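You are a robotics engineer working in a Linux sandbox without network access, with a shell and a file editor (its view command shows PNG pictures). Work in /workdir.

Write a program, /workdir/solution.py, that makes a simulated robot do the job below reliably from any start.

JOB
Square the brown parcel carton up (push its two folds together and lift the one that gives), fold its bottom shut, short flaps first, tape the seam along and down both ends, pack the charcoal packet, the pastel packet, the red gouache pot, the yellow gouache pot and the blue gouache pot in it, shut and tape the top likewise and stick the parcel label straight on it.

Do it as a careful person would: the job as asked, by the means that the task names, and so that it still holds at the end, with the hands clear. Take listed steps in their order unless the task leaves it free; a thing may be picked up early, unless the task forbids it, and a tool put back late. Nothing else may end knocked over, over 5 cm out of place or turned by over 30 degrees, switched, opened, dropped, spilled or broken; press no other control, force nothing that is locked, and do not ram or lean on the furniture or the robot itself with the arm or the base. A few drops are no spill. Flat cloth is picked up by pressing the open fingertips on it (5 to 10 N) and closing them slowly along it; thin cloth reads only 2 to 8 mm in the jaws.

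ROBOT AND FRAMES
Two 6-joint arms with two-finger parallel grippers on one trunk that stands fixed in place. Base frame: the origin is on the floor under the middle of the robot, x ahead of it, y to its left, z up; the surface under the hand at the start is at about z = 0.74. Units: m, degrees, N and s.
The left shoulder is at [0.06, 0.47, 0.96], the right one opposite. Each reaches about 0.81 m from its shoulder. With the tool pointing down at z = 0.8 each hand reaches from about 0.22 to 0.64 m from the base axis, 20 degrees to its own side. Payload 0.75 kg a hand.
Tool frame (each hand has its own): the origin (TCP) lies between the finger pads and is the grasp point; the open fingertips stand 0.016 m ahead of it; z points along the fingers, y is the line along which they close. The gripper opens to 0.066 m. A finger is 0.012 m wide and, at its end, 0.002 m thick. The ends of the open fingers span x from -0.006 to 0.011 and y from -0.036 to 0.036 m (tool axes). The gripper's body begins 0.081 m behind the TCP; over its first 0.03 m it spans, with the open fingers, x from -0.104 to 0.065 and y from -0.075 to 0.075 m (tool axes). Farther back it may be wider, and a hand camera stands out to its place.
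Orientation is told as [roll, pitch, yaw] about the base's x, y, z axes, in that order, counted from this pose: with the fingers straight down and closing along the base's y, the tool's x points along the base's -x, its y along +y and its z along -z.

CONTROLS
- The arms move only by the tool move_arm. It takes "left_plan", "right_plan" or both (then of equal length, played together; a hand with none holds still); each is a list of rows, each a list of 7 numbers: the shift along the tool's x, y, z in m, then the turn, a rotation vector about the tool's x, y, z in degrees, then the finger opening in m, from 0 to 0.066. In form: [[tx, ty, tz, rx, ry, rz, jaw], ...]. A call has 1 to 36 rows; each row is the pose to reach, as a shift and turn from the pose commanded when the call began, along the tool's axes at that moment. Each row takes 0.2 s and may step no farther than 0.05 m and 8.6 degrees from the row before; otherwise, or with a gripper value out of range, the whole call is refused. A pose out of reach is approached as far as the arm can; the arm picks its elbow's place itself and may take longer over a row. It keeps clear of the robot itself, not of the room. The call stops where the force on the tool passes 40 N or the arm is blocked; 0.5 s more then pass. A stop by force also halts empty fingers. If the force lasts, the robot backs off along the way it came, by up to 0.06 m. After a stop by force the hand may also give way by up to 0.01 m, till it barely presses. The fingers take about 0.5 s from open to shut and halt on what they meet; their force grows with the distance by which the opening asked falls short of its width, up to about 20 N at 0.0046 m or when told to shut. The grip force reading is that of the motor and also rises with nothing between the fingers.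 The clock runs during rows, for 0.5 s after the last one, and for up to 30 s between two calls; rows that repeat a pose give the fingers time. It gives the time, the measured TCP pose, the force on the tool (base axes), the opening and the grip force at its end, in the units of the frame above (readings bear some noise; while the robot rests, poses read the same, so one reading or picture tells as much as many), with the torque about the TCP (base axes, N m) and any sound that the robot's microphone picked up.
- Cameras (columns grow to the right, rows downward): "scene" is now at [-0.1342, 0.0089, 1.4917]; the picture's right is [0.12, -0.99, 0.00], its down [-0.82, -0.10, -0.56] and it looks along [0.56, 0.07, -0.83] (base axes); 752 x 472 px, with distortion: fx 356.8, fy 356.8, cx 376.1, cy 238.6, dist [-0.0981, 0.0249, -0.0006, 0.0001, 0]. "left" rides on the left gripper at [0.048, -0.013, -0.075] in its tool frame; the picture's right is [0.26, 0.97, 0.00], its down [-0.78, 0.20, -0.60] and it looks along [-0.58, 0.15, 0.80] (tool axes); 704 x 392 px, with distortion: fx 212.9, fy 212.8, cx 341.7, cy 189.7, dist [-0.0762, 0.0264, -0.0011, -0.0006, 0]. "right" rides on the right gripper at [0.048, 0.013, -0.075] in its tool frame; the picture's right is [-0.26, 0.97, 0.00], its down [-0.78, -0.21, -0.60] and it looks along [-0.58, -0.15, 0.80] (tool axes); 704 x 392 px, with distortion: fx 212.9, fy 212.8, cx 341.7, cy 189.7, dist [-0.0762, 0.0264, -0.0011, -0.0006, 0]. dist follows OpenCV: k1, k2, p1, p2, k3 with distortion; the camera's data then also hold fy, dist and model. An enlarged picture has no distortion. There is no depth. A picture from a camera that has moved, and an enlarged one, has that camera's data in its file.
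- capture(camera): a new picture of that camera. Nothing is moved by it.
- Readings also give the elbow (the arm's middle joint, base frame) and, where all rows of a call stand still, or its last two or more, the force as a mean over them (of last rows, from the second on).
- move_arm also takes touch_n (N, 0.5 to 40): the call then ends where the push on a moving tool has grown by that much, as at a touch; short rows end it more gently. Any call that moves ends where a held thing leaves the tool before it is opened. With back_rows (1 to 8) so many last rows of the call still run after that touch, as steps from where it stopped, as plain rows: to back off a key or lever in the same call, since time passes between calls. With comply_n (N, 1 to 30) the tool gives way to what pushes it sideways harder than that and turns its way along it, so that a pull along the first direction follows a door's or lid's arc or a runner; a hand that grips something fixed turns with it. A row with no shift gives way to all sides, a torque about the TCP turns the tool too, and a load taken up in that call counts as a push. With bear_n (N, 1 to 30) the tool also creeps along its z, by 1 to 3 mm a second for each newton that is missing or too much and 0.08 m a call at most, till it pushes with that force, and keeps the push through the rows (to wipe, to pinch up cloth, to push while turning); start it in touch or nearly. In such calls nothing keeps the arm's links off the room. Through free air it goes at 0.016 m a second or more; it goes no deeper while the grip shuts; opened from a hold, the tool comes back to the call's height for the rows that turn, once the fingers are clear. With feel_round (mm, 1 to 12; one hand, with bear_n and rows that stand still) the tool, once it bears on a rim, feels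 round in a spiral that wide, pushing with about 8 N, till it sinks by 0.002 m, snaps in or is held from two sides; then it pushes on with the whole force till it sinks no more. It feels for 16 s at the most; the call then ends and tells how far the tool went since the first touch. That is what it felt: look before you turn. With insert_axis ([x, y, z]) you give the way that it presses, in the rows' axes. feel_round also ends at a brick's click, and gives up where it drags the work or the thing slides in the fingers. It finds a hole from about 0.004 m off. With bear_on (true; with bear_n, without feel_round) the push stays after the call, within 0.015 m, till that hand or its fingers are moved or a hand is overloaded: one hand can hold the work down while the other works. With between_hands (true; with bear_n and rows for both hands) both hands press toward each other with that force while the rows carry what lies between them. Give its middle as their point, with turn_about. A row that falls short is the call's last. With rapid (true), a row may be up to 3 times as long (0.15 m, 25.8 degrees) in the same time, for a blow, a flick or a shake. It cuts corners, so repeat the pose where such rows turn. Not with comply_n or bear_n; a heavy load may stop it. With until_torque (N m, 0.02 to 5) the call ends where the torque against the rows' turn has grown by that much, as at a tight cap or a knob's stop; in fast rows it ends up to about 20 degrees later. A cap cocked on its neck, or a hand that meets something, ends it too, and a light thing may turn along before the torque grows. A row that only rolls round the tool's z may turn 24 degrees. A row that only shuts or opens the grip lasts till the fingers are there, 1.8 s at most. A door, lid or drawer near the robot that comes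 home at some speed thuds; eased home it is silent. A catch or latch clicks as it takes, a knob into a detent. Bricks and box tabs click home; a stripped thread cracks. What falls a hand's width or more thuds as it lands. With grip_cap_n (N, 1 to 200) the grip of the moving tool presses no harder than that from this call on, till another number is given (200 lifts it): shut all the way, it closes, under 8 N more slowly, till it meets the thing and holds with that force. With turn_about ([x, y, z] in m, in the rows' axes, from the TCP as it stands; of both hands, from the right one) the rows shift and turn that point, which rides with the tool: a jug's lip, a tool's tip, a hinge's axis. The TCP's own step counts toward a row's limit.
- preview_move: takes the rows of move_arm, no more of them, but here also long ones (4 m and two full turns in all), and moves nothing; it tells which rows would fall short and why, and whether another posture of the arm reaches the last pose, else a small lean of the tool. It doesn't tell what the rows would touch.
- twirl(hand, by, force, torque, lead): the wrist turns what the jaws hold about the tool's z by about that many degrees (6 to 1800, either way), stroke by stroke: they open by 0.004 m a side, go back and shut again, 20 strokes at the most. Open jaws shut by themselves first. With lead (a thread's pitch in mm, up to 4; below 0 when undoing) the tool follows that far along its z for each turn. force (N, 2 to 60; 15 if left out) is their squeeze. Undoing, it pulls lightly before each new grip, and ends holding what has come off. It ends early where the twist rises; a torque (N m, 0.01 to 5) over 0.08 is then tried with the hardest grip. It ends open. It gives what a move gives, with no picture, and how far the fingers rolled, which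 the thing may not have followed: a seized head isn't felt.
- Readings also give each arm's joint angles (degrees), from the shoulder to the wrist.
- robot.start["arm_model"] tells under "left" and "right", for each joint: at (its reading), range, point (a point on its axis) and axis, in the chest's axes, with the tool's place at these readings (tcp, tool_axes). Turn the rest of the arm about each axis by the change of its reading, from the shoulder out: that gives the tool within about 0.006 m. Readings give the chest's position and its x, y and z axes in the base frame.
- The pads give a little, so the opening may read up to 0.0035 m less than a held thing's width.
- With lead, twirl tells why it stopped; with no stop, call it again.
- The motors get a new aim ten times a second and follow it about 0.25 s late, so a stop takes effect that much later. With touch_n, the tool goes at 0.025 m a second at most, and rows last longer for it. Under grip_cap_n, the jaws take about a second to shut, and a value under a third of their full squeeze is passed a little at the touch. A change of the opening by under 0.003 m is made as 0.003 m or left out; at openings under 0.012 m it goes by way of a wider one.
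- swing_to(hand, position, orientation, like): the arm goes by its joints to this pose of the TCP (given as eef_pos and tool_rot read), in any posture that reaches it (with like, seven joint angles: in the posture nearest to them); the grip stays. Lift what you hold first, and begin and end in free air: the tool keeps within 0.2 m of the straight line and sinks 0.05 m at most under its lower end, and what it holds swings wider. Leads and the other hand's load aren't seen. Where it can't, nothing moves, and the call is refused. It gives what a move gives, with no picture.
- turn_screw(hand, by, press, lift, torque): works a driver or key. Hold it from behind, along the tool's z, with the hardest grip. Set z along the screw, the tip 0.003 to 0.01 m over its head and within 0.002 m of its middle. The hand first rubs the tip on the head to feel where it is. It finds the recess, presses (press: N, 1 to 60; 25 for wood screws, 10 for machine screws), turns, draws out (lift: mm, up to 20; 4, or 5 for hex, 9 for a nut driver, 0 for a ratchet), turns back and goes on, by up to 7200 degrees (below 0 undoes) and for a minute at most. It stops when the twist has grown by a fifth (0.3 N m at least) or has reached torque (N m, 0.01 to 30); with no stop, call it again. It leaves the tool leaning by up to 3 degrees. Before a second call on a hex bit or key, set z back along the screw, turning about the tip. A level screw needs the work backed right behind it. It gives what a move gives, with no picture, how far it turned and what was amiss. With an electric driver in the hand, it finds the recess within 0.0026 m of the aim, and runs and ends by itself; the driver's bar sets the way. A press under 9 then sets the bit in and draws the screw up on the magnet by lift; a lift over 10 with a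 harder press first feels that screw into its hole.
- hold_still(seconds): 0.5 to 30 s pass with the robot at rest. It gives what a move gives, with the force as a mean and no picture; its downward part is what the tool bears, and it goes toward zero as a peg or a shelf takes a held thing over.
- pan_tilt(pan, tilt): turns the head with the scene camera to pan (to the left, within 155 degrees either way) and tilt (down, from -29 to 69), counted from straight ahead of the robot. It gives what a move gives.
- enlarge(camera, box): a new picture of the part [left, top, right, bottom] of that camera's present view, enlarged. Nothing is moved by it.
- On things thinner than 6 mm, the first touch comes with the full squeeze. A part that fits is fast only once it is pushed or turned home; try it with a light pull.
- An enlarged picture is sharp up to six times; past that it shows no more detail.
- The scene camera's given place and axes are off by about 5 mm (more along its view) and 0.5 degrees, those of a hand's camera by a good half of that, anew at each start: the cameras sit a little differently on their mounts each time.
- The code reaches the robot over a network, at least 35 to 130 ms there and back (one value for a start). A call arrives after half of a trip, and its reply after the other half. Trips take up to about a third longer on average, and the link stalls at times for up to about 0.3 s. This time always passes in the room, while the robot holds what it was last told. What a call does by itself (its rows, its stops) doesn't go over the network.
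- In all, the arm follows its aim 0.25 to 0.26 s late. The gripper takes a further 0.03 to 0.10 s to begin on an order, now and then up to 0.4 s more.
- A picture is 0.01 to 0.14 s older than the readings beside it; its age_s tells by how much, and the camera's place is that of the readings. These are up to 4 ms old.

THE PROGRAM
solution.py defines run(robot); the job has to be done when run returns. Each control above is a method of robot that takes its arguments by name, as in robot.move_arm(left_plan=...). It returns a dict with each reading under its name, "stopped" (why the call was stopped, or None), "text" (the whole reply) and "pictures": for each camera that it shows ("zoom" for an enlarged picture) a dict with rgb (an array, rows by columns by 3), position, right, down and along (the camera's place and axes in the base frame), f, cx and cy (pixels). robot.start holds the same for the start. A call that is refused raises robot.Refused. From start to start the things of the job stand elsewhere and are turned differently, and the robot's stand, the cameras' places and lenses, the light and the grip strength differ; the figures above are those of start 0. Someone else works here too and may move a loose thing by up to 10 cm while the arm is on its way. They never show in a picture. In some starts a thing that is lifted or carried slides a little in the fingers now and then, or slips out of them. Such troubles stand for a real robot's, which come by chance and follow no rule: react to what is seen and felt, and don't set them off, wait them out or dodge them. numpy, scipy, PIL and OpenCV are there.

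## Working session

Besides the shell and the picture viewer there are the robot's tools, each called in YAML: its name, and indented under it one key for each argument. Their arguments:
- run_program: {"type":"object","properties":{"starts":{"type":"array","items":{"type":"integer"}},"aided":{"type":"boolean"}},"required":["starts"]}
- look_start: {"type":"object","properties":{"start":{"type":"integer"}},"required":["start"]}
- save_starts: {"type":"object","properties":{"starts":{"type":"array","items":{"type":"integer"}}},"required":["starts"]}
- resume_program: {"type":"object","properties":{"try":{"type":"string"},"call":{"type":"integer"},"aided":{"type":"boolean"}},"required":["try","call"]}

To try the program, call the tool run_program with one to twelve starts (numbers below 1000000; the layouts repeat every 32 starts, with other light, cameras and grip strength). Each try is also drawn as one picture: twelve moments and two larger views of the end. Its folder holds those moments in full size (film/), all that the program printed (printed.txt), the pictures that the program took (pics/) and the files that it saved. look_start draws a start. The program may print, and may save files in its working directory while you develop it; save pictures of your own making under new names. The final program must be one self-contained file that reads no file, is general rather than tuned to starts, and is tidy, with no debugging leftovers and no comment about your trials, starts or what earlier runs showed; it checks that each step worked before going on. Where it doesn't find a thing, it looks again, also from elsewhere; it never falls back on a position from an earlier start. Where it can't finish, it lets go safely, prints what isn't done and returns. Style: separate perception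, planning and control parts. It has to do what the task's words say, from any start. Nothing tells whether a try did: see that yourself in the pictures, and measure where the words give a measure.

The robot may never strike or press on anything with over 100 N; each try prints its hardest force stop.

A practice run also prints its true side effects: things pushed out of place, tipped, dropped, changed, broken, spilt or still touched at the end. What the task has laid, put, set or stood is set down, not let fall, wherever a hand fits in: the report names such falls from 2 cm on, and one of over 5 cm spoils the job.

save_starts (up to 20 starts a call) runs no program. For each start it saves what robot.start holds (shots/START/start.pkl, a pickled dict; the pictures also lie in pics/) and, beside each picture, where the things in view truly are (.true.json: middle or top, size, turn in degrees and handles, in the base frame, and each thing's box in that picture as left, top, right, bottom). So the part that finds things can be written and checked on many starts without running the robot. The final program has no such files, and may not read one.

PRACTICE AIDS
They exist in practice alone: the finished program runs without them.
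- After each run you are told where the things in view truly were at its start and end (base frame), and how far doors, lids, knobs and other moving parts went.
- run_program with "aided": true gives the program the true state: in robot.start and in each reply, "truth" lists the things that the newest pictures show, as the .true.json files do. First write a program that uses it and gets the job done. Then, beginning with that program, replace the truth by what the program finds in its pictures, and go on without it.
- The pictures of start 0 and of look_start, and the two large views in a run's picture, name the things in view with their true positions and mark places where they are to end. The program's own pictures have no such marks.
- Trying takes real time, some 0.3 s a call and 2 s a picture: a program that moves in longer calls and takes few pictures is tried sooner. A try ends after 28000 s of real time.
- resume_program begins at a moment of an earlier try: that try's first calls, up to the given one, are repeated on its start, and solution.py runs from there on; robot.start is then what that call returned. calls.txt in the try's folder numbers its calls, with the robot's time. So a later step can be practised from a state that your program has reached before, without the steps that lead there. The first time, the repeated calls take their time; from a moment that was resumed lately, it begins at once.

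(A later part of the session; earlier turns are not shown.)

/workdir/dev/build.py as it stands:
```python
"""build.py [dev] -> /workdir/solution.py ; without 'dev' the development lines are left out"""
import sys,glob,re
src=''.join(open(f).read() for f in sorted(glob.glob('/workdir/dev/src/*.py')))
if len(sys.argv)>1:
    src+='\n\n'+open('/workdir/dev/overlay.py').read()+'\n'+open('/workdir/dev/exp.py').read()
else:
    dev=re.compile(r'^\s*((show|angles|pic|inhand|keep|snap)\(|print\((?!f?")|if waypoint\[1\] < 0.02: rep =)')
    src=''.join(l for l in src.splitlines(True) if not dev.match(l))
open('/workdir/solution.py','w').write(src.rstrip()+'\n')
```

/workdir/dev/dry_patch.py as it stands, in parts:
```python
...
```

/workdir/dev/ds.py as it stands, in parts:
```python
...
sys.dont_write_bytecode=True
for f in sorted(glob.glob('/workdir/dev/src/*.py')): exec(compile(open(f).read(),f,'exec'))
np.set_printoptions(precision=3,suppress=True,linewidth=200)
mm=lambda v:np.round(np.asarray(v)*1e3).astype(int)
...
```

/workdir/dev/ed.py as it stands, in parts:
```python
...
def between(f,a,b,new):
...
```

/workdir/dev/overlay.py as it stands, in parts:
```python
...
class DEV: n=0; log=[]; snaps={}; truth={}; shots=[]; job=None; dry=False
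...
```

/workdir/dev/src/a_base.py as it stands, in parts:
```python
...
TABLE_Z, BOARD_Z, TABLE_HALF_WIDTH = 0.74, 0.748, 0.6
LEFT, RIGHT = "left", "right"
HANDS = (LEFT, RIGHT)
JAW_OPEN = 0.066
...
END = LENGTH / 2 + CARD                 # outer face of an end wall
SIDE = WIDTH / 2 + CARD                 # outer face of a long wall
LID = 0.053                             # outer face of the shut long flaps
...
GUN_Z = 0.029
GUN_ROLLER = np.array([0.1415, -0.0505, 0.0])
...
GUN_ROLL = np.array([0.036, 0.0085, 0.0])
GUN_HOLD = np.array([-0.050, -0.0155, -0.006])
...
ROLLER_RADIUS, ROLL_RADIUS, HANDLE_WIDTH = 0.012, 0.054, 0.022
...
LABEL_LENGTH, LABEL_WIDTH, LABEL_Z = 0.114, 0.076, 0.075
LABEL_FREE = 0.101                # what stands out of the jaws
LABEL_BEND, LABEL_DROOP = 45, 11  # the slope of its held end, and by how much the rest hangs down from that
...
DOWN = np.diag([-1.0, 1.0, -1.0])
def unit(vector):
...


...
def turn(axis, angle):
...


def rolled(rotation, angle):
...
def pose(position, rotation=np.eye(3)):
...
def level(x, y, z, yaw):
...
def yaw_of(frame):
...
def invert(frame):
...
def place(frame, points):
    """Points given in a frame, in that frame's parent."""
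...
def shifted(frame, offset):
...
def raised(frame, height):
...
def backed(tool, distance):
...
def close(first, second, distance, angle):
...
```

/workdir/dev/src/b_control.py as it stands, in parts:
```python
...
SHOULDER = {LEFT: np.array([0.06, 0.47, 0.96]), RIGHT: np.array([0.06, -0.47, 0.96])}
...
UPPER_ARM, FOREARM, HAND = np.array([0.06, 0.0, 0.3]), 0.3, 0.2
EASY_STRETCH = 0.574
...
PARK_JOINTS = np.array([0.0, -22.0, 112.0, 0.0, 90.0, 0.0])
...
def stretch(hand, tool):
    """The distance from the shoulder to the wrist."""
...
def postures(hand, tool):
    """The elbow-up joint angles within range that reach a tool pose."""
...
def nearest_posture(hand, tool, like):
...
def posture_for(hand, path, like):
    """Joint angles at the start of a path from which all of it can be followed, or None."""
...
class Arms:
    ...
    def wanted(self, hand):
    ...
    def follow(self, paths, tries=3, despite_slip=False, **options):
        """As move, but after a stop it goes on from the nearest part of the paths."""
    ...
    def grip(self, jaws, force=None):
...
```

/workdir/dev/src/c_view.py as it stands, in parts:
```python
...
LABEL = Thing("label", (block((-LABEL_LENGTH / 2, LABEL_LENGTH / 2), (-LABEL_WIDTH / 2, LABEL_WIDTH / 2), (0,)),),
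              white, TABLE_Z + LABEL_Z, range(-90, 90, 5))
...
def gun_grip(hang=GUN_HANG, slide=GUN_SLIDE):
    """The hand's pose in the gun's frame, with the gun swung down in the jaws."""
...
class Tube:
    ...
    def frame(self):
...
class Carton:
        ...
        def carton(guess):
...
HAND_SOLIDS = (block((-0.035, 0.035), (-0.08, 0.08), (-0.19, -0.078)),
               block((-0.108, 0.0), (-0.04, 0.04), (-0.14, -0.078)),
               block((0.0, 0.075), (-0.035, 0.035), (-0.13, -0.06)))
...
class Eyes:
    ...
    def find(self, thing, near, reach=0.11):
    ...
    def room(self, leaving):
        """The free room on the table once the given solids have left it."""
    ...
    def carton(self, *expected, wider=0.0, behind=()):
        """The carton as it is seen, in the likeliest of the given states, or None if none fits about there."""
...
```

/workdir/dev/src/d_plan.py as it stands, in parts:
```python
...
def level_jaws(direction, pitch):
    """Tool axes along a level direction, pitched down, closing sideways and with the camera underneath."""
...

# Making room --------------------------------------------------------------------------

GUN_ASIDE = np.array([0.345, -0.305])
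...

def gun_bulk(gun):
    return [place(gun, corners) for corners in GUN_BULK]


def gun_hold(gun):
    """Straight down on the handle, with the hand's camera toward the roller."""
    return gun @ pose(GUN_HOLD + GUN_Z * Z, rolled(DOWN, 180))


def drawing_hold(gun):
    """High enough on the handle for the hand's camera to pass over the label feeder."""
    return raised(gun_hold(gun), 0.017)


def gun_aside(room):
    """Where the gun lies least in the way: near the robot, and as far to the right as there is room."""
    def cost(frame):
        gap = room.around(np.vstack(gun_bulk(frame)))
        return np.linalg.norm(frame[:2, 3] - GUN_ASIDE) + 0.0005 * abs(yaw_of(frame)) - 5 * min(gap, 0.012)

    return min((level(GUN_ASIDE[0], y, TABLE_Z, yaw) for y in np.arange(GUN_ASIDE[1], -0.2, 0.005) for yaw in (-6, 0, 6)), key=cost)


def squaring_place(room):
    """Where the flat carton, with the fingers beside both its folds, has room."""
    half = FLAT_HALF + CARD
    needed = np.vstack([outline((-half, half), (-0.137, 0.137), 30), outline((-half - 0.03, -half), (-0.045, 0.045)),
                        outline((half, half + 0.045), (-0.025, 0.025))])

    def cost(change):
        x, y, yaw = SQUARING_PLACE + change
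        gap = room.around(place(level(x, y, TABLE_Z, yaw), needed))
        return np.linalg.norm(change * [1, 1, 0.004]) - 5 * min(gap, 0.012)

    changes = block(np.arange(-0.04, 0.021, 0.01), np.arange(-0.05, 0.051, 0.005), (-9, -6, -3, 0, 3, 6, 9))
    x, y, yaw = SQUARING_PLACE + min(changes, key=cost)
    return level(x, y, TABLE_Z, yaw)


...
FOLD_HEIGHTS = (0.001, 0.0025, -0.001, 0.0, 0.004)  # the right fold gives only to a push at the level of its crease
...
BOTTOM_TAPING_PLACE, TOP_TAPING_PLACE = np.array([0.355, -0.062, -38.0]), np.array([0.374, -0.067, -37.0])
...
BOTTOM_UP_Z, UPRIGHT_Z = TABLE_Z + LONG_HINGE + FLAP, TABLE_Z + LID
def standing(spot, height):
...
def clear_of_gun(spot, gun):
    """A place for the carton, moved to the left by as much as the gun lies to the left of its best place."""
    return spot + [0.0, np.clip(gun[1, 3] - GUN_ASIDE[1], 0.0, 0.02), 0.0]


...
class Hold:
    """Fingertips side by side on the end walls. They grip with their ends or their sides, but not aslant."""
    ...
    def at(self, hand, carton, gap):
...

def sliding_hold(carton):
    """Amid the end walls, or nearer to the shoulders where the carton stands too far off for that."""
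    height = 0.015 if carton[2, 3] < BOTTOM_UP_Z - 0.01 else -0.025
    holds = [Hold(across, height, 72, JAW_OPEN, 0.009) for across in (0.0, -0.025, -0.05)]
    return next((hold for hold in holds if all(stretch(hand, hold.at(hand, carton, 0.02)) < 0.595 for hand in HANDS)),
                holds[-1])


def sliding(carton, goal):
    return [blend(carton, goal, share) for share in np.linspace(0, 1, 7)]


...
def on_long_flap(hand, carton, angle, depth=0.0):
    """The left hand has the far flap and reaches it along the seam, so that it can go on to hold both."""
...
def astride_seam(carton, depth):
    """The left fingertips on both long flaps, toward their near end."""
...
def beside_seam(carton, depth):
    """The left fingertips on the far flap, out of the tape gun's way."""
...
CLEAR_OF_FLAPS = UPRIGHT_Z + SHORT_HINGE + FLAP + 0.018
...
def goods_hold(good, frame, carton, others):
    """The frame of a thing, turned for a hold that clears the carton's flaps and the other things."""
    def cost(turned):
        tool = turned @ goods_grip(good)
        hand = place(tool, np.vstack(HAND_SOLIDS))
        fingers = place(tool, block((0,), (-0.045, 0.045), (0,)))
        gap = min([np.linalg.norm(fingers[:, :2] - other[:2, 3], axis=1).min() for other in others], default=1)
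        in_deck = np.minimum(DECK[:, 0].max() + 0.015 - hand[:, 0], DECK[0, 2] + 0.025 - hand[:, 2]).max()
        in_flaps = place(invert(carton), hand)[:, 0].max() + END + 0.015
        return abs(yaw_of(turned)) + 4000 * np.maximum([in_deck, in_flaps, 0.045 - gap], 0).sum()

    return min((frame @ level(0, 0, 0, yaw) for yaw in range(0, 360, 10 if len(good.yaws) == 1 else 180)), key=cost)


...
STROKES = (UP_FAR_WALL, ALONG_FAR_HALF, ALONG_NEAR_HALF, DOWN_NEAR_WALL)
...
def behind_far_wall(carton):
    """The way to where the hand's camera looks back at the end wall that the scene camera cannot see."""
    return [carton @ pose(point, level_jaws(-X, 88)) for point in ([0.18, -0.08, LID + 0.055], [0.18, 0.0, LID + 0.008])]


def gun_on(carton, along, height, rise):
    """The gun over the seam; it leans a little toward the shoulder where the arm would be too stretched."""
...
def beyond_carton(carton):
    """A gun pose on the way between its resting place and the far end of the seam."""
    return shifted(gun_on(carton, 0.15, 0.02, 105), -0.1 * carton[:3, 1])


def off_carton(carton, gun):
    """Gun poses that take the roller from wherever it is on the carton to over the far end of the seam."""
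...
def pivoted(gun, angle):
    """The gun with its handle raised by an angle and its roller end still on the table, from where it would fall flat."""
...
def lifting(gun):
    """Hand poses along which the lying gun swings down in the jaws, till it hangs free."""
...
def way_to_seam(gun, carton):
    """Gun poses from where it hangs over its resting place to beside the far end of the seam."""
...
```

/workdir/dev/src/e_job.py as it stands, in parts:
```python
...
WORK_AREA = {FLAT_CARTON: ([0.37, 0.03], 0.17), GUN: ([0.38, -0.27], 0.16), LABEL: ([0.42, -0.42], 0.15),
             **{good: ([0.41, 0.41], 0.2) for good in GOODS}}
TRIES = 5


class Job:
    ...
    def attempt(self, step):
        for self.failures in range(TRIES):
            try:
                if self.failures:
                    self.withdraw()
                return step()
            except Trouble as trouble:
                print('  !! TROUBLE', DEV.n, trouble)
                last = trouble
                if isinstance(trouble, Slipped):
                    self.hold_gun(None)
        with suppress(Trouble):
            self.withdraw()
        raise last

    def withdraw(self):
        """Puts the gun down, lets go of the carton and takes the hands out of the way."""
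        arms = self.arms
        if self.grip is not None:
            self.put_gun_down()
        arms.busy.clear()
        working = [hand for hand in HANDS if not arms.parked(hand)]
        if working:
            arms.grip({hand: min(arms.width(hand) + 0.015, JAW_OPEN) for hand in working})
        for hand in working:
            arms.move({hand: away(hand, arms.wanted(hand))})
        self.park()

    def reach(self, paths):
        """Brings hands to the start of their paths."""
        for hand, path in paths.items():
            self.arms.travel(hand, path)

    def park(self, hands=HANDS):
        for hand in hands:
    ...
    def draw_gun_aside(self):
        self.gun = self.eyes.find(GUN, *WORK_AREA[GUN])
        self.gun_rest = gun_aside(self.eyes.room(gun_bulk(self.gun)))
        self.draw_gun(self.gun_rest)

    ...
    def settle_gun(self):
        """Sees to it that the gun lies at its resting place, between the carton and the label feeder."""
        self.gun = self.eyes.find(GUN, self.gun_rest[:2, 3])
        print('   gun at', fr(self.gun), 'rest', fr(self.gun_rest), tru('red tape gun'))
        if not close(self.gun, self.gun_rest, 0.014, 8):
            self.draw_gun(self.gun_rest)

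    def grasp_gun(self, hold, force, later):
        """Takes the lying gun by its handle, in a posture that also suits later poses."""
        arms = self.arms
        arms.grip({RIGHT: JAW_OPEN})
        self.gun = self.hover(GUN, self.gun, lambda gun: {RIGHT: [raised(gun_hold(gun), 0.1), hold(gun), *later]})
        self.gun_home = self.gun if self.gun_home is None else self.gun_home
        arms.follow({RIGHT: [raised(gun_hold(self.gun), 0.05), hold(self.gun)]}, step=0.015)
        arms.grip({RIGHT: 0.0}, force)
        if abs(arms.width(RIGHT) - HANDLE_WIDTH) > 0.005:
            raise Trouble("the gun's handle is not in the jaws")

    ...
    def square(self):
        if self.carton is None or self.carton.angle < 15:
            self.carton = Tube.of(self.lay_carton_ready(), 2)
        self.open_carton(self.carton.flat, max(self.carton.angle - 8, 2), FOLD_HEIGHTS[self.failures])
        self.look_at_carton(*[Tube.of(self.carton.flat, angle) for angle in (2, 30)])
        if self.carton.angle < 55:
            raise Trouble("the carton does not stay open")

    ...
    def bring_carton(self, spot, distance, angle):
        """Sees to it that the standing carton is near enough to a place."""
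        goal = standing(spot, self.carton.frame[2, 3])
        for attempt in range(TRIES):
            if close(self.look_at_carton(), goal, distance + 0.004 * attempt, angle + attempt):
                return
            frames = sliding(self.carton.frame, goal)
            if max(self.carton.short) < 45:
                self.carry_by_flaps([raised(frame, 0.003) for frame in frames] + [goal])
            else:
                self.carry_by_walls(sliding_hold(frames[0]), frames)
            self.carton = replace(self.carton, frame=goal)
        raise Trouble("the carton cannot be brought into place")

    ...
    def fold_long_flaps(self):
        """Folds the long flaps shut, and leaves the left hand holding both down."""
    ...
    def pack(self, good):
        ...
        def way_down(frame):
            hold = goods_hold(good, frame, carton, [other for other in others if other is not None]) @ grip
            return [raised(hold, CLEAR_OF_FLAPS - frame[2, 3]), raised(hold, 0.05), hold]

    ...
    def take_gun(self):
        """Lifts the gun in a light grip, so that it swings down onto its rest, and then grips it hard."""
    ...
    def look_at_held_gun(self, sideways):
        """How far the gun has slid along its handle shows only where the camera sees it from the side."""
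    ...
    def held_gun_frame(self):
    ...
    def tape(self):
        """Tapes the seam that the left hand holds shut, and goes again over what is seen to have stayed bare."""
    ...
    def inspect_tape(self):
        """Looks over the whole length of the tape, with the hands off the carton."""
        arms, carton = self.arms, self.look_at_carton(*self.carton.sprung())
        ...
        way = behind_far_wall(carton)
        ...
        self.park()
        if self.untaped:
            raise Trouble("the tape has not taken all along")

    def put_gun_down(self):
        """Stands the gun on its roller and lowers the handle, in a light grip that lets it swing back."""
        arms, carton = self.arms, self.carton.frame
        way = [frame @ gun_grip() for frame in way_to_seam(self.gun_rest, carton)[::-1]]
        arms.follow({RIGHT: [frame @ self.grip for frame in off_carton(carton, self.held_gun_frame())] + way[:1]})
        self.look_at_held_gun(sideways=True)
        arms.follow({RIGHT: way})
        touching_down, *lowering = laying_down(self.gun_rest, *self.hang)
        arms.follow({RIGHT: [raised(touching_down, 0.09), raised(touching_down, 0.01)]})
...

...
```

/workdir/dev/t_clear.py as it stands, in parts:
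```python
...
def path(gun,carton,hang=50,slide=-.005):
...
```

```bash
cd /workdir; cat > /tmp/e1.py <<'E'
import sys; sys.path.insert(0,'/workdir/dev'); from ed import *
between(P,'def gun_hold(gun):','def squaring_place(room):','''def drawing_hold(gun):
    """Straight down on the handle, with the hand's camera toward its tail and so clear of the label feeder."""
    return gun @ pose(GUN_HOLD + GUN_Z * Z, DOWN)


def gun_hold(gun):
    """With the hand's camera toward the roller, so that the wrist can follow the seam."""
    return drawing_hold(gun) @ level(0, 0, 0, 180)


def gun_aside(label):
    """Where the gun lies least in the way: near the robot, with its roll as far right as the label feeder allows."""
    def cost(frame):
        flank = place(invert(label) @ frame, GUN_FLANK)[:, :2]
        gap = np.linalg.norm(np.maximum(np.abs(flank - FEEDER_MIDDLE) - FEEDER_HALF, 0), axis=1).min()
        return abs(left_of_best(frame)) + 0.0003 * yaw_of(frame) - 5 * min(gap, 0.012)

    return min((level(GUN_ASIDE[0], y, TABLE_Z, yaw) for y in np.arange(GUN_ASIDE[1] - 0.008, -0.2, 0.002)
                for yaw in (0, 4, 8, 12)), key=cost)


def left_of_best(gun):
    """How far the lying gun's roll is from where it would be least in the way."""
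    return place(gun, GUN_ROLL)[1] - GUN_ROLL[1] - GUN_ASIDE[1]


''')
sub(P,'''

def gun_bulk(gun):''','''GUN_FLANK = np.linspace([-0.155, -0.03, 0.0], [GUN_ROLL[0], -0.046, 0.0], 12).tolist() + np.linspace(
    [GUN_ROLL[0], -0.046, 0.0], GUN_ROLLER - 0.016 * Y, 12).tolist()


def gun_bulk(gun):''')
sub(P,'''GUN_FLANK = np.linspace([-0.155, -0.03, 0.0], [GUN_ROLL[0], -0.046, 0.0], 12).tolist() + np.linspace(
    [GUN_ROLL[0], -0.046, 0.0], GUN_ROLLER - 0.016 * Y, 12).tolist()
''','''GUN_FLANK = np.vstack([np.linspace(GUN_ROLL - ROLL_RADIUS * Y, end, 12) for end in ([-0.155, -0.03, 0.0], GUN_ROLLER - 0.016 * Y)])
''')
sub(P,'np.clip(gun[1, 3] - GUN_ASIDE[1], 0.0, 0.02)','np.clip(left_of_best(gun), 0.0, 0.02)')
sub(P,'shifted(gun_on(carton, 0.15, 0.02, 105), -0.1 * carton[:3, 1])','shifted(gun_on(carton, 0.155, 0.032, 105), -0.11 * carton[:3, 1])')
sub(P,'''# Making room ---''','''def drawn_in(hand, tool):
    """The pose, moved toward the shoulder as far as it takes for the arm to reach it easily."""
    wrist = backed(tool, HAND)[:3, 3] - SHOULDER[hand]
    excess = np.hypot(*wrist[:2]) - np.sqrt(EASY_STRETCH ** 2 - wrist[2] ** 2)
    return shifted(tool, -max(excess, 0.0) * unit(wrist * [1, 1, 0]))


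# Making room ---''')
sub(P,'''        return abs(yaw_of(turned)) + 4000 * np.maximum([in_deck, in_flaps, 0.045 - gap], 0).sum()''','''        too_far = stretch(LEFT, raised(tool, 0.05)) - EASY_STRETCH
        return abs(yaw_of(turned)) + 4000 * np.maximum([in_deck, in_flaps, too_far, 0.045 - gap], 0).sum()''')
sub(P,'for a hold that clears the carton\'s flaps and the other things."""','for a hold within reach that clears the carton\'s flaps and the other things."""')
sub(A,'''LABEL_FREE = 0.101 ''','''FEEDER_MIDDLE, FEEDER_HALF = np.array([0.026, 0.0]), np.array([0.06, 0.059])
LABEL_FREE = 0.101 ''')
sub(J,'return [raised(hold, CLEAR_OF_FLAPS - frame[2, 3]), raised(hold, 0.05), hold]','return [drawn_in(LEFT, raised(hold, CLEAR_OF_FLAPS - frame[2, 3])), raised(hold, 0.05), hold]')
sub(J,'gun_aside(self.eyes.room(gun_bulk(self.gun)))','gun_aside(self.eyes.find(LABEL, *WORK_AREA[LABEL]))')
sub(J,'{RIGHT: [raised(gun_hold(gun), 0.1), hold(gun), *later]}','{RIGHT: [raised(hold(gun), 0.1), hold(gun), *later]}')
sub(J,'[raised(gun_hold(self.gun), 0.05), hold(self.gun)]','[raised(hold(self.gun), 0.05), hold(self.gun)]')
sub(J,'''        if not close(self.gun, self.gun_rest, 0.014, 8):''','''        if not close(self.gun, self.gun_rest, 0.014, 6):''')
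sub(J,'''        way = [frame @ gun_grip() for frame in way_to_seam(self.gun_rest, carton)[::-1]]
        arms.follow({RIGHT: [frame @ self.grip for frame in off_carton(carton, self.held_gun_frame())] + way[:1]})
        self.look_at_held_gun(sideways=True)
        arms.follow({RIGHT: way})
''','''        way = way_to_seam(self.gun_rest, carton)[::-1]
        leaving = off_carton(carton, arms.wanted(RIGHT) @ invert(gun_grip())) + way[:1]
        arms.follow({RIGHT: [frame @ gun_grip() for frame in leaving]})
        self.look_at_held_gun(sideways=True)
        arms.follow({RIGHT: [frame @ gun_grip() for frame in way]})
''')
sub(J,'''        self.park()
        self.settle_gun()
        self.bring_carton(clear_of_gun(taping_place, self.gun), 0.012, 5)
        self.fold_long_flaps()
        self.take_gun()
        self.tape()
        self.withdraw()
        self.inspect_tape()''','''        if self.untaped:
            self.park()
            self.settle_gun()
            self.bring_carton(clear_of_gun(taping_place, self.gun), 0.012, 5)
            self.fold_long_flaps()
            self.take_gun()
            self.tape()
            self.withdraw()
        self.inspect_tape()''')
sub(J,'TRIES = 5\n','ATTEMPTS, TRIES = 8, 5  # of a whole step, and of a part of it\n')
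sub(J,'for self.failures in range(TRIES):','for self.failures in range(ATTEMPTS):')
sub(J,'FOLD_HEIGHTS[self.failures]','FOLD_HEIGHTS[self.failures % len(FOLD_HEIGHTS)]')
E
python3 /tmp/e1.py; cd dev; cat > t_aside.py <<'E'
from ds import *
print(np.allclose(gun_hold(np.eye(4)),pose(GUN_HOLD+GUN_Z*Z,rolled(DOWN,180))))
for x,y,yaw in ((384,-462,-90),(460,-404,-91),(382,-424,-89),(418,-401,-92),(448,-425,-88),(423,-427,-94),(424,-427,-71),(381,-469,-97),(380,-400,-100),(380,-400,-70),(450,-400,-70)):
    g=gun_aside(level(x/1e3,y/1e3,.815,yaw+90)); print(x,y,yaw,mm(g[:2,3]),round(yaw_of(g)),mm(left_of_best(g)),[np.round(p[5]) for t in [gun_hold(g),lifting(g)[-1]] for p in postures(RIGHT,t)])
E
python3 t_aside.py; python3 t_clear.py | head -50 | tr '\n' ' ' | sed 's/bottom/\nbottom/g; s/top/\ntop/g'; cat exp.py | head -60; cat chain.sh
```

```text
True
384 -462 -90 [ 345 -305] 0 0 [np.float64(-148.0), np.float64(-155.0)]
460 -404 -91 [ 345 -295] 12 17 [np.float64(-160.0), np.float64(-165.0)]
382 -424 -89 [ 345 -311] 12 1 [np.float64(-163.0), np.float64(-167.0)]
418 -401 -92 [ 345 -291] 12 21 [np.float64(-159.0), np.float64(-164.0)]
448 -425 -88 [ 345 -313] 12 -1 [np.float64(-163.0), np.float64(-167.0)]
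423 -427 -94 [ 345 -309] 8 1 [np.float64(-158.0), np.float64(-163.0)]
424 -427 -71 [ 345 -295] 12 17 [np.float64(-160.0), np.float64(-165.0)]
381 -469 -97 [ 345 -305] 0 0 [np.float64(-148.0), np.float64(-155.0)]
380 -400 -100 [ 345 -279] 0 26 [np.float64(-143.0), np.float64(-152.0)]
380 -400 -70 [ 345 -267] 12 45 [np.float64(-155.0), np.float64(-161.0)]
450 -400 -70 [ 345 -271] 12 41 [np.float64(-156.0), np.float64(-162.0)]

bottom    -0.305    0    lift    26    [45 65 90 96 97 79 60 45 35]    [39 54 78 82 77 58 41 31 29]    [33 43 63 66 56 38 28 24 28]    [27 25 39 40 19 10  8 19 18] 
bottom    -0.27    0.02    lift    6    [29 49 75 85 86 69 54 41 35]    [22 37 61 71 66 49 36 29 29]    [13 25 46 55 45 31 22 22 28]    [ 6  5 20 26 10  2  2 17 18] 
bottom    -0.27    0.035    lift    21    [37 55 80 91 92 74 57 43 35]    [30 44 67 76 71 54 39 30 29]    [25 32 52 61 50 35 25 23 28]    [21 13 27 33 14  5  4 17 18] 
top    -0.305    0    lift    22    [ 90 103 115 113  99  81  64  48  35]    [77 88 98 91 75 58 43 34 29]    [64 71 80 68 51 35 29 28 28]    [49 47 52 30 11  9 16 24 18] 
top    -0.27    0.02    lift    1    [ 79  92 104 100  87  71  57  45  35]    [65 76 87 78 63 49 38 32 29]    [51 60 67 55 39 28 25 26 28]    [36 37 33 17  1  4 14 22 18] 
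top    -0.27    0.035    lift    14 FROM=None; TO=None
def main(robot):
    if FROM: J=restore(*FROM[:2]); first=FROM[2]
    else: J=DEV.job=Job(robot); first=0
    for i,(name,step) in list(enumerate(J.steps()))[first:TO]:
        J.attempt(step); snap('s%d'%(i+1))
        if i==0: cal(J)
def run(robot): dev_run(robot,main)
#!/bin/bash
# chain.sh FROM TO : builds the dev program that runs steps FROM..TO
cd /workdir; (echo "FROM=${1:-None}; TO=${2:-None}"; cat dev/exp_chain.py) > dev/exp.py; python3 dev/build.py dev
```

```bash
cd /workdir/dev; cat > t_clear2.py <<'E'
from ds import *
def boxgap(carton,pts):
    p=place(invert(carton),pts); lo=np.array([-END,-SIDE,TABLE_Z-carton[2,3]]); hi=np.array([END,SIDE,LID])
    d=np.maximum(np.maximum(lo-p,p-hi),0); return np.linalg.norm(d,axis=1).min()
for name,spot,z in(('bottom',BOTTOM_TAPING_PLACE,BOTTOM_UP_Z),('top',TOP_TAPING_PLACE,UPRIGHT_Z)):
  for sh,dy in((0,0),(.02,0),(.02,4),(.03,6),(.04,8),(.04,12)):
    carton=standing(spot+[-.005,sh-.008,dy],z); o=[]; allp=[]
    gun=level(.345,-.267,TABLE_Z,12)
    for s in STROKES:
        w=list(s.coming)+[np.array(x)+s.deepest*.7*np.array(s.pressing) for x in s.rolling]+list(s.leaving)
        T=[gun_on(carton,*x)@gun_grip() for x in w]; allp+=T
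        o.append(max(stretch(RIGHT,t) for t in T))
    P=lifting(gun)+[f@gun_grip() for f in way_to_seam(gun,carton)]+allp
    q=posture_for(RIGHT,[gun_hold(gun)]+P,PARK_JOINTS); Q=[]
    if q is not None:
        for t in P: q=nearest_posture(RIGHT,t,q); Q.append(q)
    Q=np.array(Q)
    L=[on_long_flap(LEFT,carton,a) for a in(-46,-10,30,60,90)]+[astride_seam(carton,.016),beside_seam(carton,.016),raised(on_long_flap(LEFT,carton,-46),.08)]
    o.append(max(stretch(LEFT,t) for t in L))
    h=sliding_hold(carton); o.append(max(stretch(hd,h.at(hd,carton,.02)) for hd in HANDS))
    hand=np.vstack([place(t,np.vstack(HAND_SOLIDS)) for t in allp]); near=hand[hand[:,0]<.2]
    print(name,sh,dy,mm(o),'gap',mm(min(boxgap(carton,np.vstack(gun_bulk(pivoted(gun,a)))) for a in range(0,51,7))),'deck',mm(near[:,2].min()-.833),'cornerx',mm(place(carton,[-END,-SIDE,0])[0]),len(Q) and (Q.min(0)[3:].round(),Q.max(0)[3:].round()),h.across)
E
python3 t_clear2.py
```

```text
bottom 0 0 [574 541 546 578 523 540] gap 0 deck 131 cornerx 197 (array([ -72.,   38., -161.]), array([53., 98., 36.])) 0.0
bottom 0.02 0 [574 549 561 597 513 550] gap 0 deck 121 cornerx 197 (array([ -77.,   38., -161.]), array([53., 98., 35.])) 0.0
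bottom 0.02 4 [574 560 551 574 496 564] gap 1 deck 132 cornerx 197 (array([ -71.,   38., -161.]), array([ 52., 100.,  35.])) 0.0
bottom 0.03 6 [574 570 553 574 483 576] gap 9 deck 132 cornerx 198 (array([ -71.,   38., -161.]), array([ 54., 100.,  33.])) 0.0
bottom 0.04 8 [574 574 556 574 472 588] gap 19 deck 132 cornerx 198 (array([ -70.,   38., -161.]), array([ 57., 101.,  31.])) 0.0
bottom 0.04 12 [589 574 561 574 469 580] gap 23 deck 132 cornerx 200 (array([ -71.,   38., -161.]), array([ 62., 104.,  30.])) -0.025
top 0 0 [556 507 493 574 507 551] gap 0 deck 49 cornerx 216 (array([ -70.,   38., -161.]), array([55., 93., 42.])) 0.0
top 0.02 0 [559 515 510 574 496 561] gap 0 deck 49 cornerx 216 (array([ -69.,   38., -161.]), array([55., 93., 40.])) 0.0
top 0.02 4 [574 528 498 572 478 575] gap 0 deck 49 cornerx 217 (array([ -71.,   38., -161.]), array([54., 95., 42.])) 0.0
top 0.03 6 [574 538 507 568 466 587] gap 3 deck 49 cornerx 217 (array([ -71.,   38., -161.]), array([54., 96., 41.])) 0.0
top 0.04 8 [574 549 516 564 457 577] gap 14 deck 49 cornerx 217 (array([ -72.,   38., -161.]), array([57., 97., 41.])) -0.025
top 0.04 12 [591 563 523 537 456 590] gap 17 deck 49 cornerx 219 (array([ -74.,   38., -161.]), array([63., 99., 43.])) -0.025
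```

```bash
cd /workdir; cat > /tmp/e2.py <<'E'
import sys; sys.path.insert(0,'/workdir/dev'); from ed import *
between(P,'def clear_of_gun(spot, gun):','def round_short_flap','''def clear_of_gun(spot, gun):
    """A place for the carton, moved away from a gun that lies too far left, and turned to stay within reach."""
    return spot + np.clip(left_of_best(gun), 0.0, 0.04) * np.array([0.0, 1.0, 200.0])


''')
E
python3 /tmp/e2.py; dev/chain.sh; python3 dev/dry.py '!|TROUBLE|Error|ERROR|== s' 2>&1 | grep -v SNAG | tail -25 | cut -c1-160
```

```text
== s1 @26 t=0.0
  !! TROUBLE 38 the gun has not come along
  !! TROUBLE 50 the gun has not come along
  !! TROUBLE 62 the gun has not come along
  !! TROUBLE 74 the gun has not come along
  !! TROUBLE 86 the gun has not come along
  !! TROUBLE 98 the gun has not come along
  !! TROUBLE 110 the gun has not come along
  !! TROUBLE 122 the gun has not come along
ERROR Trouble('the gun has not come along')
 t 207
```

```bash
cd /workdir; cat dev/dry.py | cut -c1-220
```

```text
"""offline kinematic dry run of solution.py: perception returns what is expected; warns of jumps, stretched arms, table/deck/hand-hand contact"""
import sys,os,pickle,re,traceback,numpy as np
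sys.path.insert(0,'/workdir'); os.makedirs('/tmp/dry',exist_ok=True); os.chdir('/tmp/dry'); sys.dont_write_bytecode=True
import solution as S
from scipy.spatial import ConvexHull
class Fake:
    dry=True
    class Refused(Exception): pass
    start=pickle.load(open('/workdir/shots/3/start.pkl','rb'))
    def __getattr__(s,name):
        def f(**kw):
            if name in('capture','enlarge'): p=s.start['pictures']; return dict(stopped=None,pictures={**p,'zoom':p['scene']})
            for k in('left_plan','right_plan'):
                if k in kw: assert len(kw[k])<=36; W.t+=.2*len(kw[k])/(1+('left_plan' in kw and 'right_plan' in kw))
            W.t+=.6+kw.get('seconds',0); return dict(stopped=None)
        return f
class W: t=0; seen=set(); world={}; width={}
A=S.Arms
A.measured=(lambda o:lambda s,h:s.aim[h].wanted if hasattr(s,'aim') else o(s,h))(A.measured)
A.joints=(lambda o:lambda s,h:s.aim[h].joints if hasattr(s,'aim') else o(s,h))(A.joints)
def _lag(J):
    C=J.carton.frame; r=S.place(S.invert(C)@J.arms.wanted('right')@S.invert(J.grip),S.ROLLER); dz=S.LID+.012-r[2]; du=S.END+.012-abs(r[0])
    return C[:3,:3]@(np.zeros(3) if min(dz,du)<0 else dz*S.Z if dz<du else du*np.sign(r[0])*S.X)
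S.Job.roller_lag=_lag
A.feel_down=lambda s,*a,**k:False
S.Eyes.sight_fingertips=lambda s,h:2; S.Eyes.update_calibration=lambda s:0
S.refine=lambda v,e,f,start,steps:np.array(start,float); S.agreement=lambda *a:(1,1,0)
S.Room.around=lambda s,p:.02
def caller(): return [f for f in traceback.extract_stack() if f.filename.endswith('solution.py')]
S.locate=lambda v,t,near,reach:S.level(*near,t.foot,-90 if t is S.FLAT_CARTON else 0)
A.width=(lambda o:lambda s,h:o(s,h) if not hasattr(s,'jaw') else s.jaw[h] or {'gun':.022,'pack':.043,'lab':.0005}.get(next((k for f in caller()[::-1] for k in('gun','pack','lab') if k in f.name),0),.004))(A.width)
if os.path.exists('/workdir/dev/dry_patch.py'): exec(open('/workdir/dev/dry_patch.py').read())
def warn(kind,msg):
    w=[f for f in caller() if f.name not in('roll','move_gun','stroke','hover','look_again','_send','move','follow','glide','travel','reach','run','dev_run','park')][-1]
    if (kind,w.lineno) not in W.seen: W.seen.add((kind,w.lineno)); print(f'   ! {msg} in {w.name}:{w.lineno} {w.line[:60]}')
BODY=[S.block((-.03,.03),(-.075,.075),(-.16,-.081)),S.block((-.104,0),(-.025,.025),(-.12,-.081)),S.block((0,.065),(-.02,.02),(-.11,-.07))]
def cloud(T): return np.vstack([S.place(T,b) for b in BODY])
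def dense(B): return np.vstack([(B[:,None]*w+B[None]*(1-w)).reshape(-1,3) for w in(.5,.25,.1)])
HC=np.vstack([dense(b) for b in BODY])
def arm_cloud(h,q,w):
    T,p,_=S.chain(h,q); F=np.array([[x,sd*(w/2+.012),z] for x in(-.008,.012) for sd in(-1,1) for z in np.arange(-.08,.017,.016)])
    L=np.vstack([np.linspace(a,b,12) for a,b in((p[2],p[4]),(p[4],S.backed(T,.15)[:3,3]))])
    out=[S.place(T,HC),S.place(T,F),L-.03*S.Z]
    if h=='right' and s_load(h): out+=[S.place(T@S.invert(S.DEV.job.grip),dense(b[::3])) for b in S.GUN_BULK]
    return np.vstack(out)
def s_load(h): return getattr(S.DEV.job,'grip',None) is not None
def gap(P,solids):
    g=9
    for B in solids:
        E=np.array([B[4]-B[0],B[2]-B[0],B[1]-B[0]]); n=np.linalg.norm(E,axis=1); L=(P-B[0])@(E/n[:,None]).T
        g=min(g,np.linalg.norm(np.maximum(np.maximum(-L,L-n),0),axis=1).min())
    return g
_send=A._send
def send(s,aims,opt):
    for h,a in aims.items():
        Q=np.array([x.joints for x in a]); j=abs(np.diff(Q,axis=0)).max()
        if j>22: warn('j'+h,f'{h} jump {j:.0f}')
        if Q[:,2].min()<50: warn('q'+h,f'{h} q3min {Q[:,2].min():.0f}')
        P=np.vstack([cloud(x.wanted) for x in a])
        if P[:,2].min()<.765: warn('t'+h,f'{h} body z {P[:,2].min():.3f}')
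        if h=='right' and s_load(h):
            G=np.vstack([S.place(x.wanted@S.invert(S.DEV.job.grip),dense(b[::3])) for x in a for b in S.GUN_BULK]); z=G[G[:,0]<.19,2].min(initial=1)
            if z<.85: warn('g',f'gun over deck z {z:.3f}')
        if P[P[:,0]<.19,2].min(initial=1)<.845: warn('d'+h,f'{h} over deck z {P[P[:,0]<.19,2].min():.3f}')
    C=getattr(S.DEV.job,'carton',None)
    if isinstance(C,S.Carton) and any(f.name=='glide' or f.name=='move_gun' and not any(g.name=='stroke' for g in caller()) for f in caller()):
        for h,a in aims.items():
            g=min(gap(arm_cloud(h,x.joints,s.jaw[h]),C.solids()) for x in a[1:])
            if g<.02: warn('c'+h,f'{h} glides {g*1e3:.0f} mm from carton')
    n=max(map(len,aims.values())); g=9
    for i in range(n):
        T=[aims[h][min(i,len(aims[h])-1)].wanted if h in aims else s.aim[h].wanted for h in S.HANDS]
        if np.linalg.norm(T[0][:3,3]-T[1][:3,3])<.4:
            for a,b in((0,1),(1,0)):
                P=S.place(S.invert(T[b]),np.vstack([S.place(T[a],(x[:,None]*w+x[None]*(1-w)).reshape(-1,3)) for x in BODY for w in(.5,.25)]))
                for B in BODY: g=min(g,np.linalg.norm(np.maximum(np.maximum(B.min(0)-P,P-B.max(0)),0),axis=1).min())
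    if g<.02: warn('h',f'hands {g*1e3:.0f} mm apart')
    return _send(s,aims,opt)
A._send=send
S.show=S.angles=lambda *a,**k:None
S.run(Fake()); sys.stdout=sys.__stdout__; print(''.join(l for l in open('out.txt') if re.search(sys.argv[1] if sys.argv[1:] else '!|ERROR|<|==',l)),'t',round(W.t))
```

```bash
cd /workdir; python3 - <<'E'
import sys; sys.path.insert(0,'/workdir/dev'); from ed import *
sub('/workdir/dev/dry.py',"S.locate=lambda v,t,near,reach:S.level(*near,t.foot,-90 if t is S.FLAT_CARTON else 0)","""def _locate(v,t,near,reach):
    R=S.DEV.job.gun_rest
    if t is S.LABEL: return S.level(*map(float,os.environ.get('LAB','.42 -.46').split()),t.foot,float(os.environ.get('LY',0)))
    if t is S.GUN and R is not None and np.linalg.norm(R[:2,3]-near)<.002: return R
    return S.level(*near,t.foot,-90 if t is S.FLAT_CARTON else 0)
S.locate=_locate""")
E
python3 dev/dry.py '!|TROUBLE|Error|ERROR|== s' 2>&1 | grep -v SNAG | tail -45 | cut -c1-140; echo; LAB='.38 -.40' LY=20 python3 dev/dry.py '!|TROUBLE|Error|ERROR' 2>&1 | grep -v SNAG | tail -45 | cut -c1-140
```

```text
== s1 @26 t=0.0
== s2 @38 t=0.0
   z [0.0, 0.0]   z [0.0, -0.0]   z [0.0, -0.0]   z [0.1, -0.1]   z [0.1, -0.1]   z [0.1, -0.1]   ! left body z 0.764 in open_carton:1885 ar
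== s3 @75 t=0.0
   ! left q3min 49 in carry_by_flaps:1922 arms.follow(both(round_short_flap, frames[-1:], [90], [10], 
   ! right q3min 49 in carry_by_flaps:1922 arms.follow(both(round_short_flap, frames[-1:], [90], [10], 
   ! left q3min 49 in carry_by_flaps:1923 self.park()
   ! right q3min 49 in carry_by_flaps:1923 self.park()
== s4 @88 t=0.0
   ! left glides 13 mm from carton in carry_by_walls:1948 self.park()
   ! hands 13 mm apart in fold_long_flaps:2050 arms.follow(paths, step=0.015, tries=1)
   ! hands 14 mm apart in fold_long_flaps:2057 arms.follow({LEFT: [on_long_flap(LEFT, carton, 90, 0.008), a
   ! right q3min 49 in tape:2199 rips = self.stroke(stroke, self.untaped[stroke] + SIDESTEPS[
   ! right q3min 49 in tape:2204 self.move_gun(off_carton(carton, self.held_gun_frame()) + [b
   ! right glides 16 mm from carton in tape:2204 self.move_gun(off_carton(carton, self.held_gun_frame()) + [b
   ! right over deck z 0.840 in put_gun_down:2248 arms.follow({RIGHT: lowering}, step=0.012)
   ! right over deck z 0.840 in grip:468 self.move({}, jaws=jaws, hold=3 if force is None else 7, **o
   ! right over deck z 0.840 in let_go_of_gun:1816 self.arms.follow({RIGHT: raised(self.arms.wanted(RIGHT), np.
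== s5 @215 t=0.0
== s6 @248 t=0.0
== s7 @260 t=0.0
   ! left glides 19 mm from carton in go_to_carton:1740 self.reach(paths)
   ! right glides 19 mm from carton in go_to_carton:1740 self.reach(paths)
== s8 @267 t=0.0
== s9 @283 t=0.0
== s10 @299 t=0.0
== s11 @313 t=0.0
== s12 @327 t=0.0
== s13 @340 t=0.0
== s14 @470 t=0.0
== s15 @496 t=0.0
   ! right q3min 49 in lay_label:2278 arms.follow({RIGHT: raised(frames[0], 0.06) @ grip})
   ! right q3min 49 in lay_label:2280 arms.follow({RIGHT: raised(frames[0], height) @ grip}, step=
== s16 @514 t=0.0
== s17 @533 t=0.0
 t 1156

   z [0.0, 0.0]   z [0.0, -0.0]   z [0.0, -0.0]   z [0.1, -0.1]   z [0.1, -0.1]   z [0.1, -0.1]   ! left body z 0.764 in open_carton:1885 ar
   ! left q3min 49 in carry_by_flaps:1922 arms.follow(both(round_short_flap, frames[-1:], [90], [10], 
   ! right q3min 49 in carry_by_flaps:1922 arms.follow(both(round_short_flap, frames[-1:], [90], [10], 
   ! left q3min 49 in carry_by_flaps:1923 self.park()
   ! right q3min 49 in carry_by_flaps:1923 self.park()
   ! right q3min 41 in carry_by_walls:1944 arms.follow(holding(frames[first:first + 4], gap), step=0.01
   ! right q3min 33 in carry_by_walls:1946 arms.follow(holding([frame], 0.015), step=0.012)
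   ! right q3min 29 in carry_by_walls:1947 arms.follow({hand: hold.way_to(hand, frame)[::-1] for hand i
   ! left glides 0 mm from carton in carry_by_walls:1948 self.park()
   ! hands 13 mm apart in fold_long_flaps:2050 arms.follow(paths, step=0.015, tries=1)
   ! hands 14 mm apart in fold_long_flaps:2057 arms.follow({LEFT: [on_long_flap(LEFT, carton, 90, 0.008), a
   ! right q3min 49 in tape:2199 rips = self.stroke(stroke, self.untaped[stroke] + SIDESTEPS[
   ! right q3min 49 in tape:2204 self.move_gun(off_carton(carton, self.held_gun_frame()) + [b
   ! right glides 16 mm from carton in tape:2204 self.move_gun(off_carton(carton, self.held_gun_frame()) + [b
   ! right over deck z 0.840 in put_gun_down:2248 arms.follow({RIGHT: lowering}, step=0.012)
   ! right over deck z 0.840 in grip:468 self.move({}, jaws=jaws, hold=3 if force is None else 7, **o
   ! right over deck z 0.840 in let_go_of_gun:1816 self.arms.follow({RIGHT: raised(self.arms.wanted(RIGHT), np.
   ! right q3min 18 in inspect_tape:2228 arms.follow({RIGHT: way})
   ! right q3min 18 in inspect_tape:2230 arms.follow({RIGHT: way[0]})
   ! right q3min 47 in carry_by_walls:1935 arms.follow(approach)
   ! right q3min 50 in carry_by_walls:1937 arms.follow(holding([frame], gap), step=0.008, hold=1)
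   ! left glides 19 mm from carton in go_to_carton:1740 self.reach(paths)
   ! right glides 19 mm from carton in go_to_carton:1740 self.reach(paths)
  !! TROUBLE 366 the right hand cannot reach [ 0.5  -0.1   0.82]
   ! right q3min 33 in grip:468 self.move({}, jaws=jaws, hold=3 if force is None else 7, **o
   ! right q3min 33 in withdraw:1710 arms.move({hand: away(hand, arms.wanted(hand))})
   ! right q3min 33 in withdraw:1711 self.park()
  !! TROUBLE 396 the right hand cannot reach [ 0.5  -0.1   0.82]
  !! TROUBLE 426 the right hand cannot reach [ 0.5  -0.1   0.82]
  !! TROUBLE 456 the right hand cannot reach [ 0.5  -0.1   0.82]
  !! TROUBLE 486 the right hand cannot reach [ 0.5  -0.1   0.82]
  !! TROUBLE 516 the right hand cannot reach [ 0.5  -0.1   0.82]
  !! TROUBLE 546 the right hand cannot reach [ 0.5  -0.1   0.82]
  !! TROUBLE 576 the right hand cannot reach [ 0.5  -0.1   0.82]
ERROR Trouble('the right hand cannot reach [ 0.5  -0.1   0.82]')
 t 1586
```

```bash
cd /workdir; cat > /tmp/e3.py <<'E'
import sys; sys.path.insert(0,'/workdir/dev'); from ed import *
sub(P,'np.clip(left_of_best(gun), 0.0, 0.04)','np.clip(left_of_best(gun), 0.0, 0.035)')
between(P,'def sliding_hold(carton):','def sliding(carton, goal):','''def sliding_hold(frames):
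    """Amid the end walls, or nearer to the shoulders where the carton stands or goes too far off for that."""
    height = 0.015 if frames[0][2, 3] < BOTTOM_UP_Z - 0.01 else -0.025
    holds = [Hold(across, height, 72, JAW_OPEN, 0.009) for across in (0.0, -0.025, -0.05)]
    return next((hold for hold in holds
                 if all(stretch(hand, hold.at(hand, frame, 0.02)) < 0.595 for hand in HANDS for frame in frames)), holds[-1])


''')
sub(J,'sliding_hold(frames[0])','sliding_hold(frames)')
sub(P,'''    return [carton @ pose(point, level_jaws(-X, 88)) for point in ([0.18, -0.08, LID + 0.055], [0.18, 0.0, LID + 0.008])]''','''    points = [0.18, -0.08, LID + 0.055], [0.18, 0.0, LID + 0.008]
    return [drawn_in(RIGHT, carton @ pose(point, level_jaws(-X, 88))) for point in points]''')
E
python3 /tmp/e3.py; dev/chain.sh; for a in '.38 -.40 20' '.42 -.401 -2' '.42 -.46 0'; do set -- $a; echo "== $a"; LAB="$1 $2" LY=$3 python3 dev/dry.py '!|TROUBLE|Error|ERROR' 2>&1 | grep -v 'SNAG\|q3min 49\|apart\|over deck\|body z' | tail -15 | cut -c1-140; done
```

```text
== .38 -.40 20
   ! right q3min 45 in carry_by_walls:1945 arms.follow(holding(frames[first:first + 4], gap), step=0.01
   ! right q3min 39 in carry_by_walls:1947 arms.follow(holding([frame], 0.015), step=0.012)
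   ! right q3min 35 in carry_by_walls:1948 arms.follow({hand: hold.way_to(hand, frame)[::-1] for hand i
   ! left glides 0 mm from carton in carry_by_walls:1949 self.park()
   ! right glides 19 mm from carton in take_gun:2123 self.move_gun(way_to_seam(self.gun, carton))
   ! right glides 16 mm from carton in tape:2205 self.move_gun(off_carton(carton, self.held_gun_frame()) + [b
   ! right q3min 35 in carry_by_walls:1936 arms.follow(approach)
   ! right q3min 39 in carry_by_walls:1938 arms.follow(holding([frame], gap), step=0.008, hold=1)
   ! left glides 19 mm from carton in go_to_carton:1741 self.reach(paths)
   ! right glides 19 mm from carton in go_to_carton:1741 self.reach(paths)
   ! left jump 26 in tape:2197 arms.follow({LEFT: [astride_seam(carton, -0.02), beside_seam
 t 1160
== .42 -.401 -2
   ! right q3min 50 in carry_by_walls:1947 arms.follow(holding([frame], 0.015), step=0.012)
   ! right q3min 46 in carry_by_walls:1948 arms.follow({hand: hold.way_to(hand, frame)[::-1] for hand i
   ! left glides 5 mm from carton in carry_by_walls:1949 self.park()
   ! right glides 16 mm from carton in tape:2205 self.move_gun(off_carton(carton, self.held_gun_frame()) + [b
   ! right q3min 46 in carry_by_walls:1936 arms.follow(approach)
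   ! left glides 19 mm from carton in go_to_carton:1741 self.reach(paths)
   ! right glides 19 mm from carton in go_to_carton:1741 self.reach(paths)
   ! left jump 23 in tape:2197 arms.follow({LEFT: [astride_seam(carton, -0.02), beside_seam
   ! right q3min 44 in carry_by_walls:1938 arms.follow(holding([frame], gap), step=0.008, hold=1)
 t 1156
== .42 -.46 0
   ! left glides 13 mm from carton in carry_by_walls:1949 self.park()
   ! right glides 16 mm from carton in tape:2205 self.move_gun(off_carton(carton, self.held_gun_frame()) + [b
   ! left glides 19 mm from carton in go_to_carton:1741 self.reach(paths)
   ! right glides 19 mm from carton in go_to_carton:1741 self.reach(paths)
 t 1156
```

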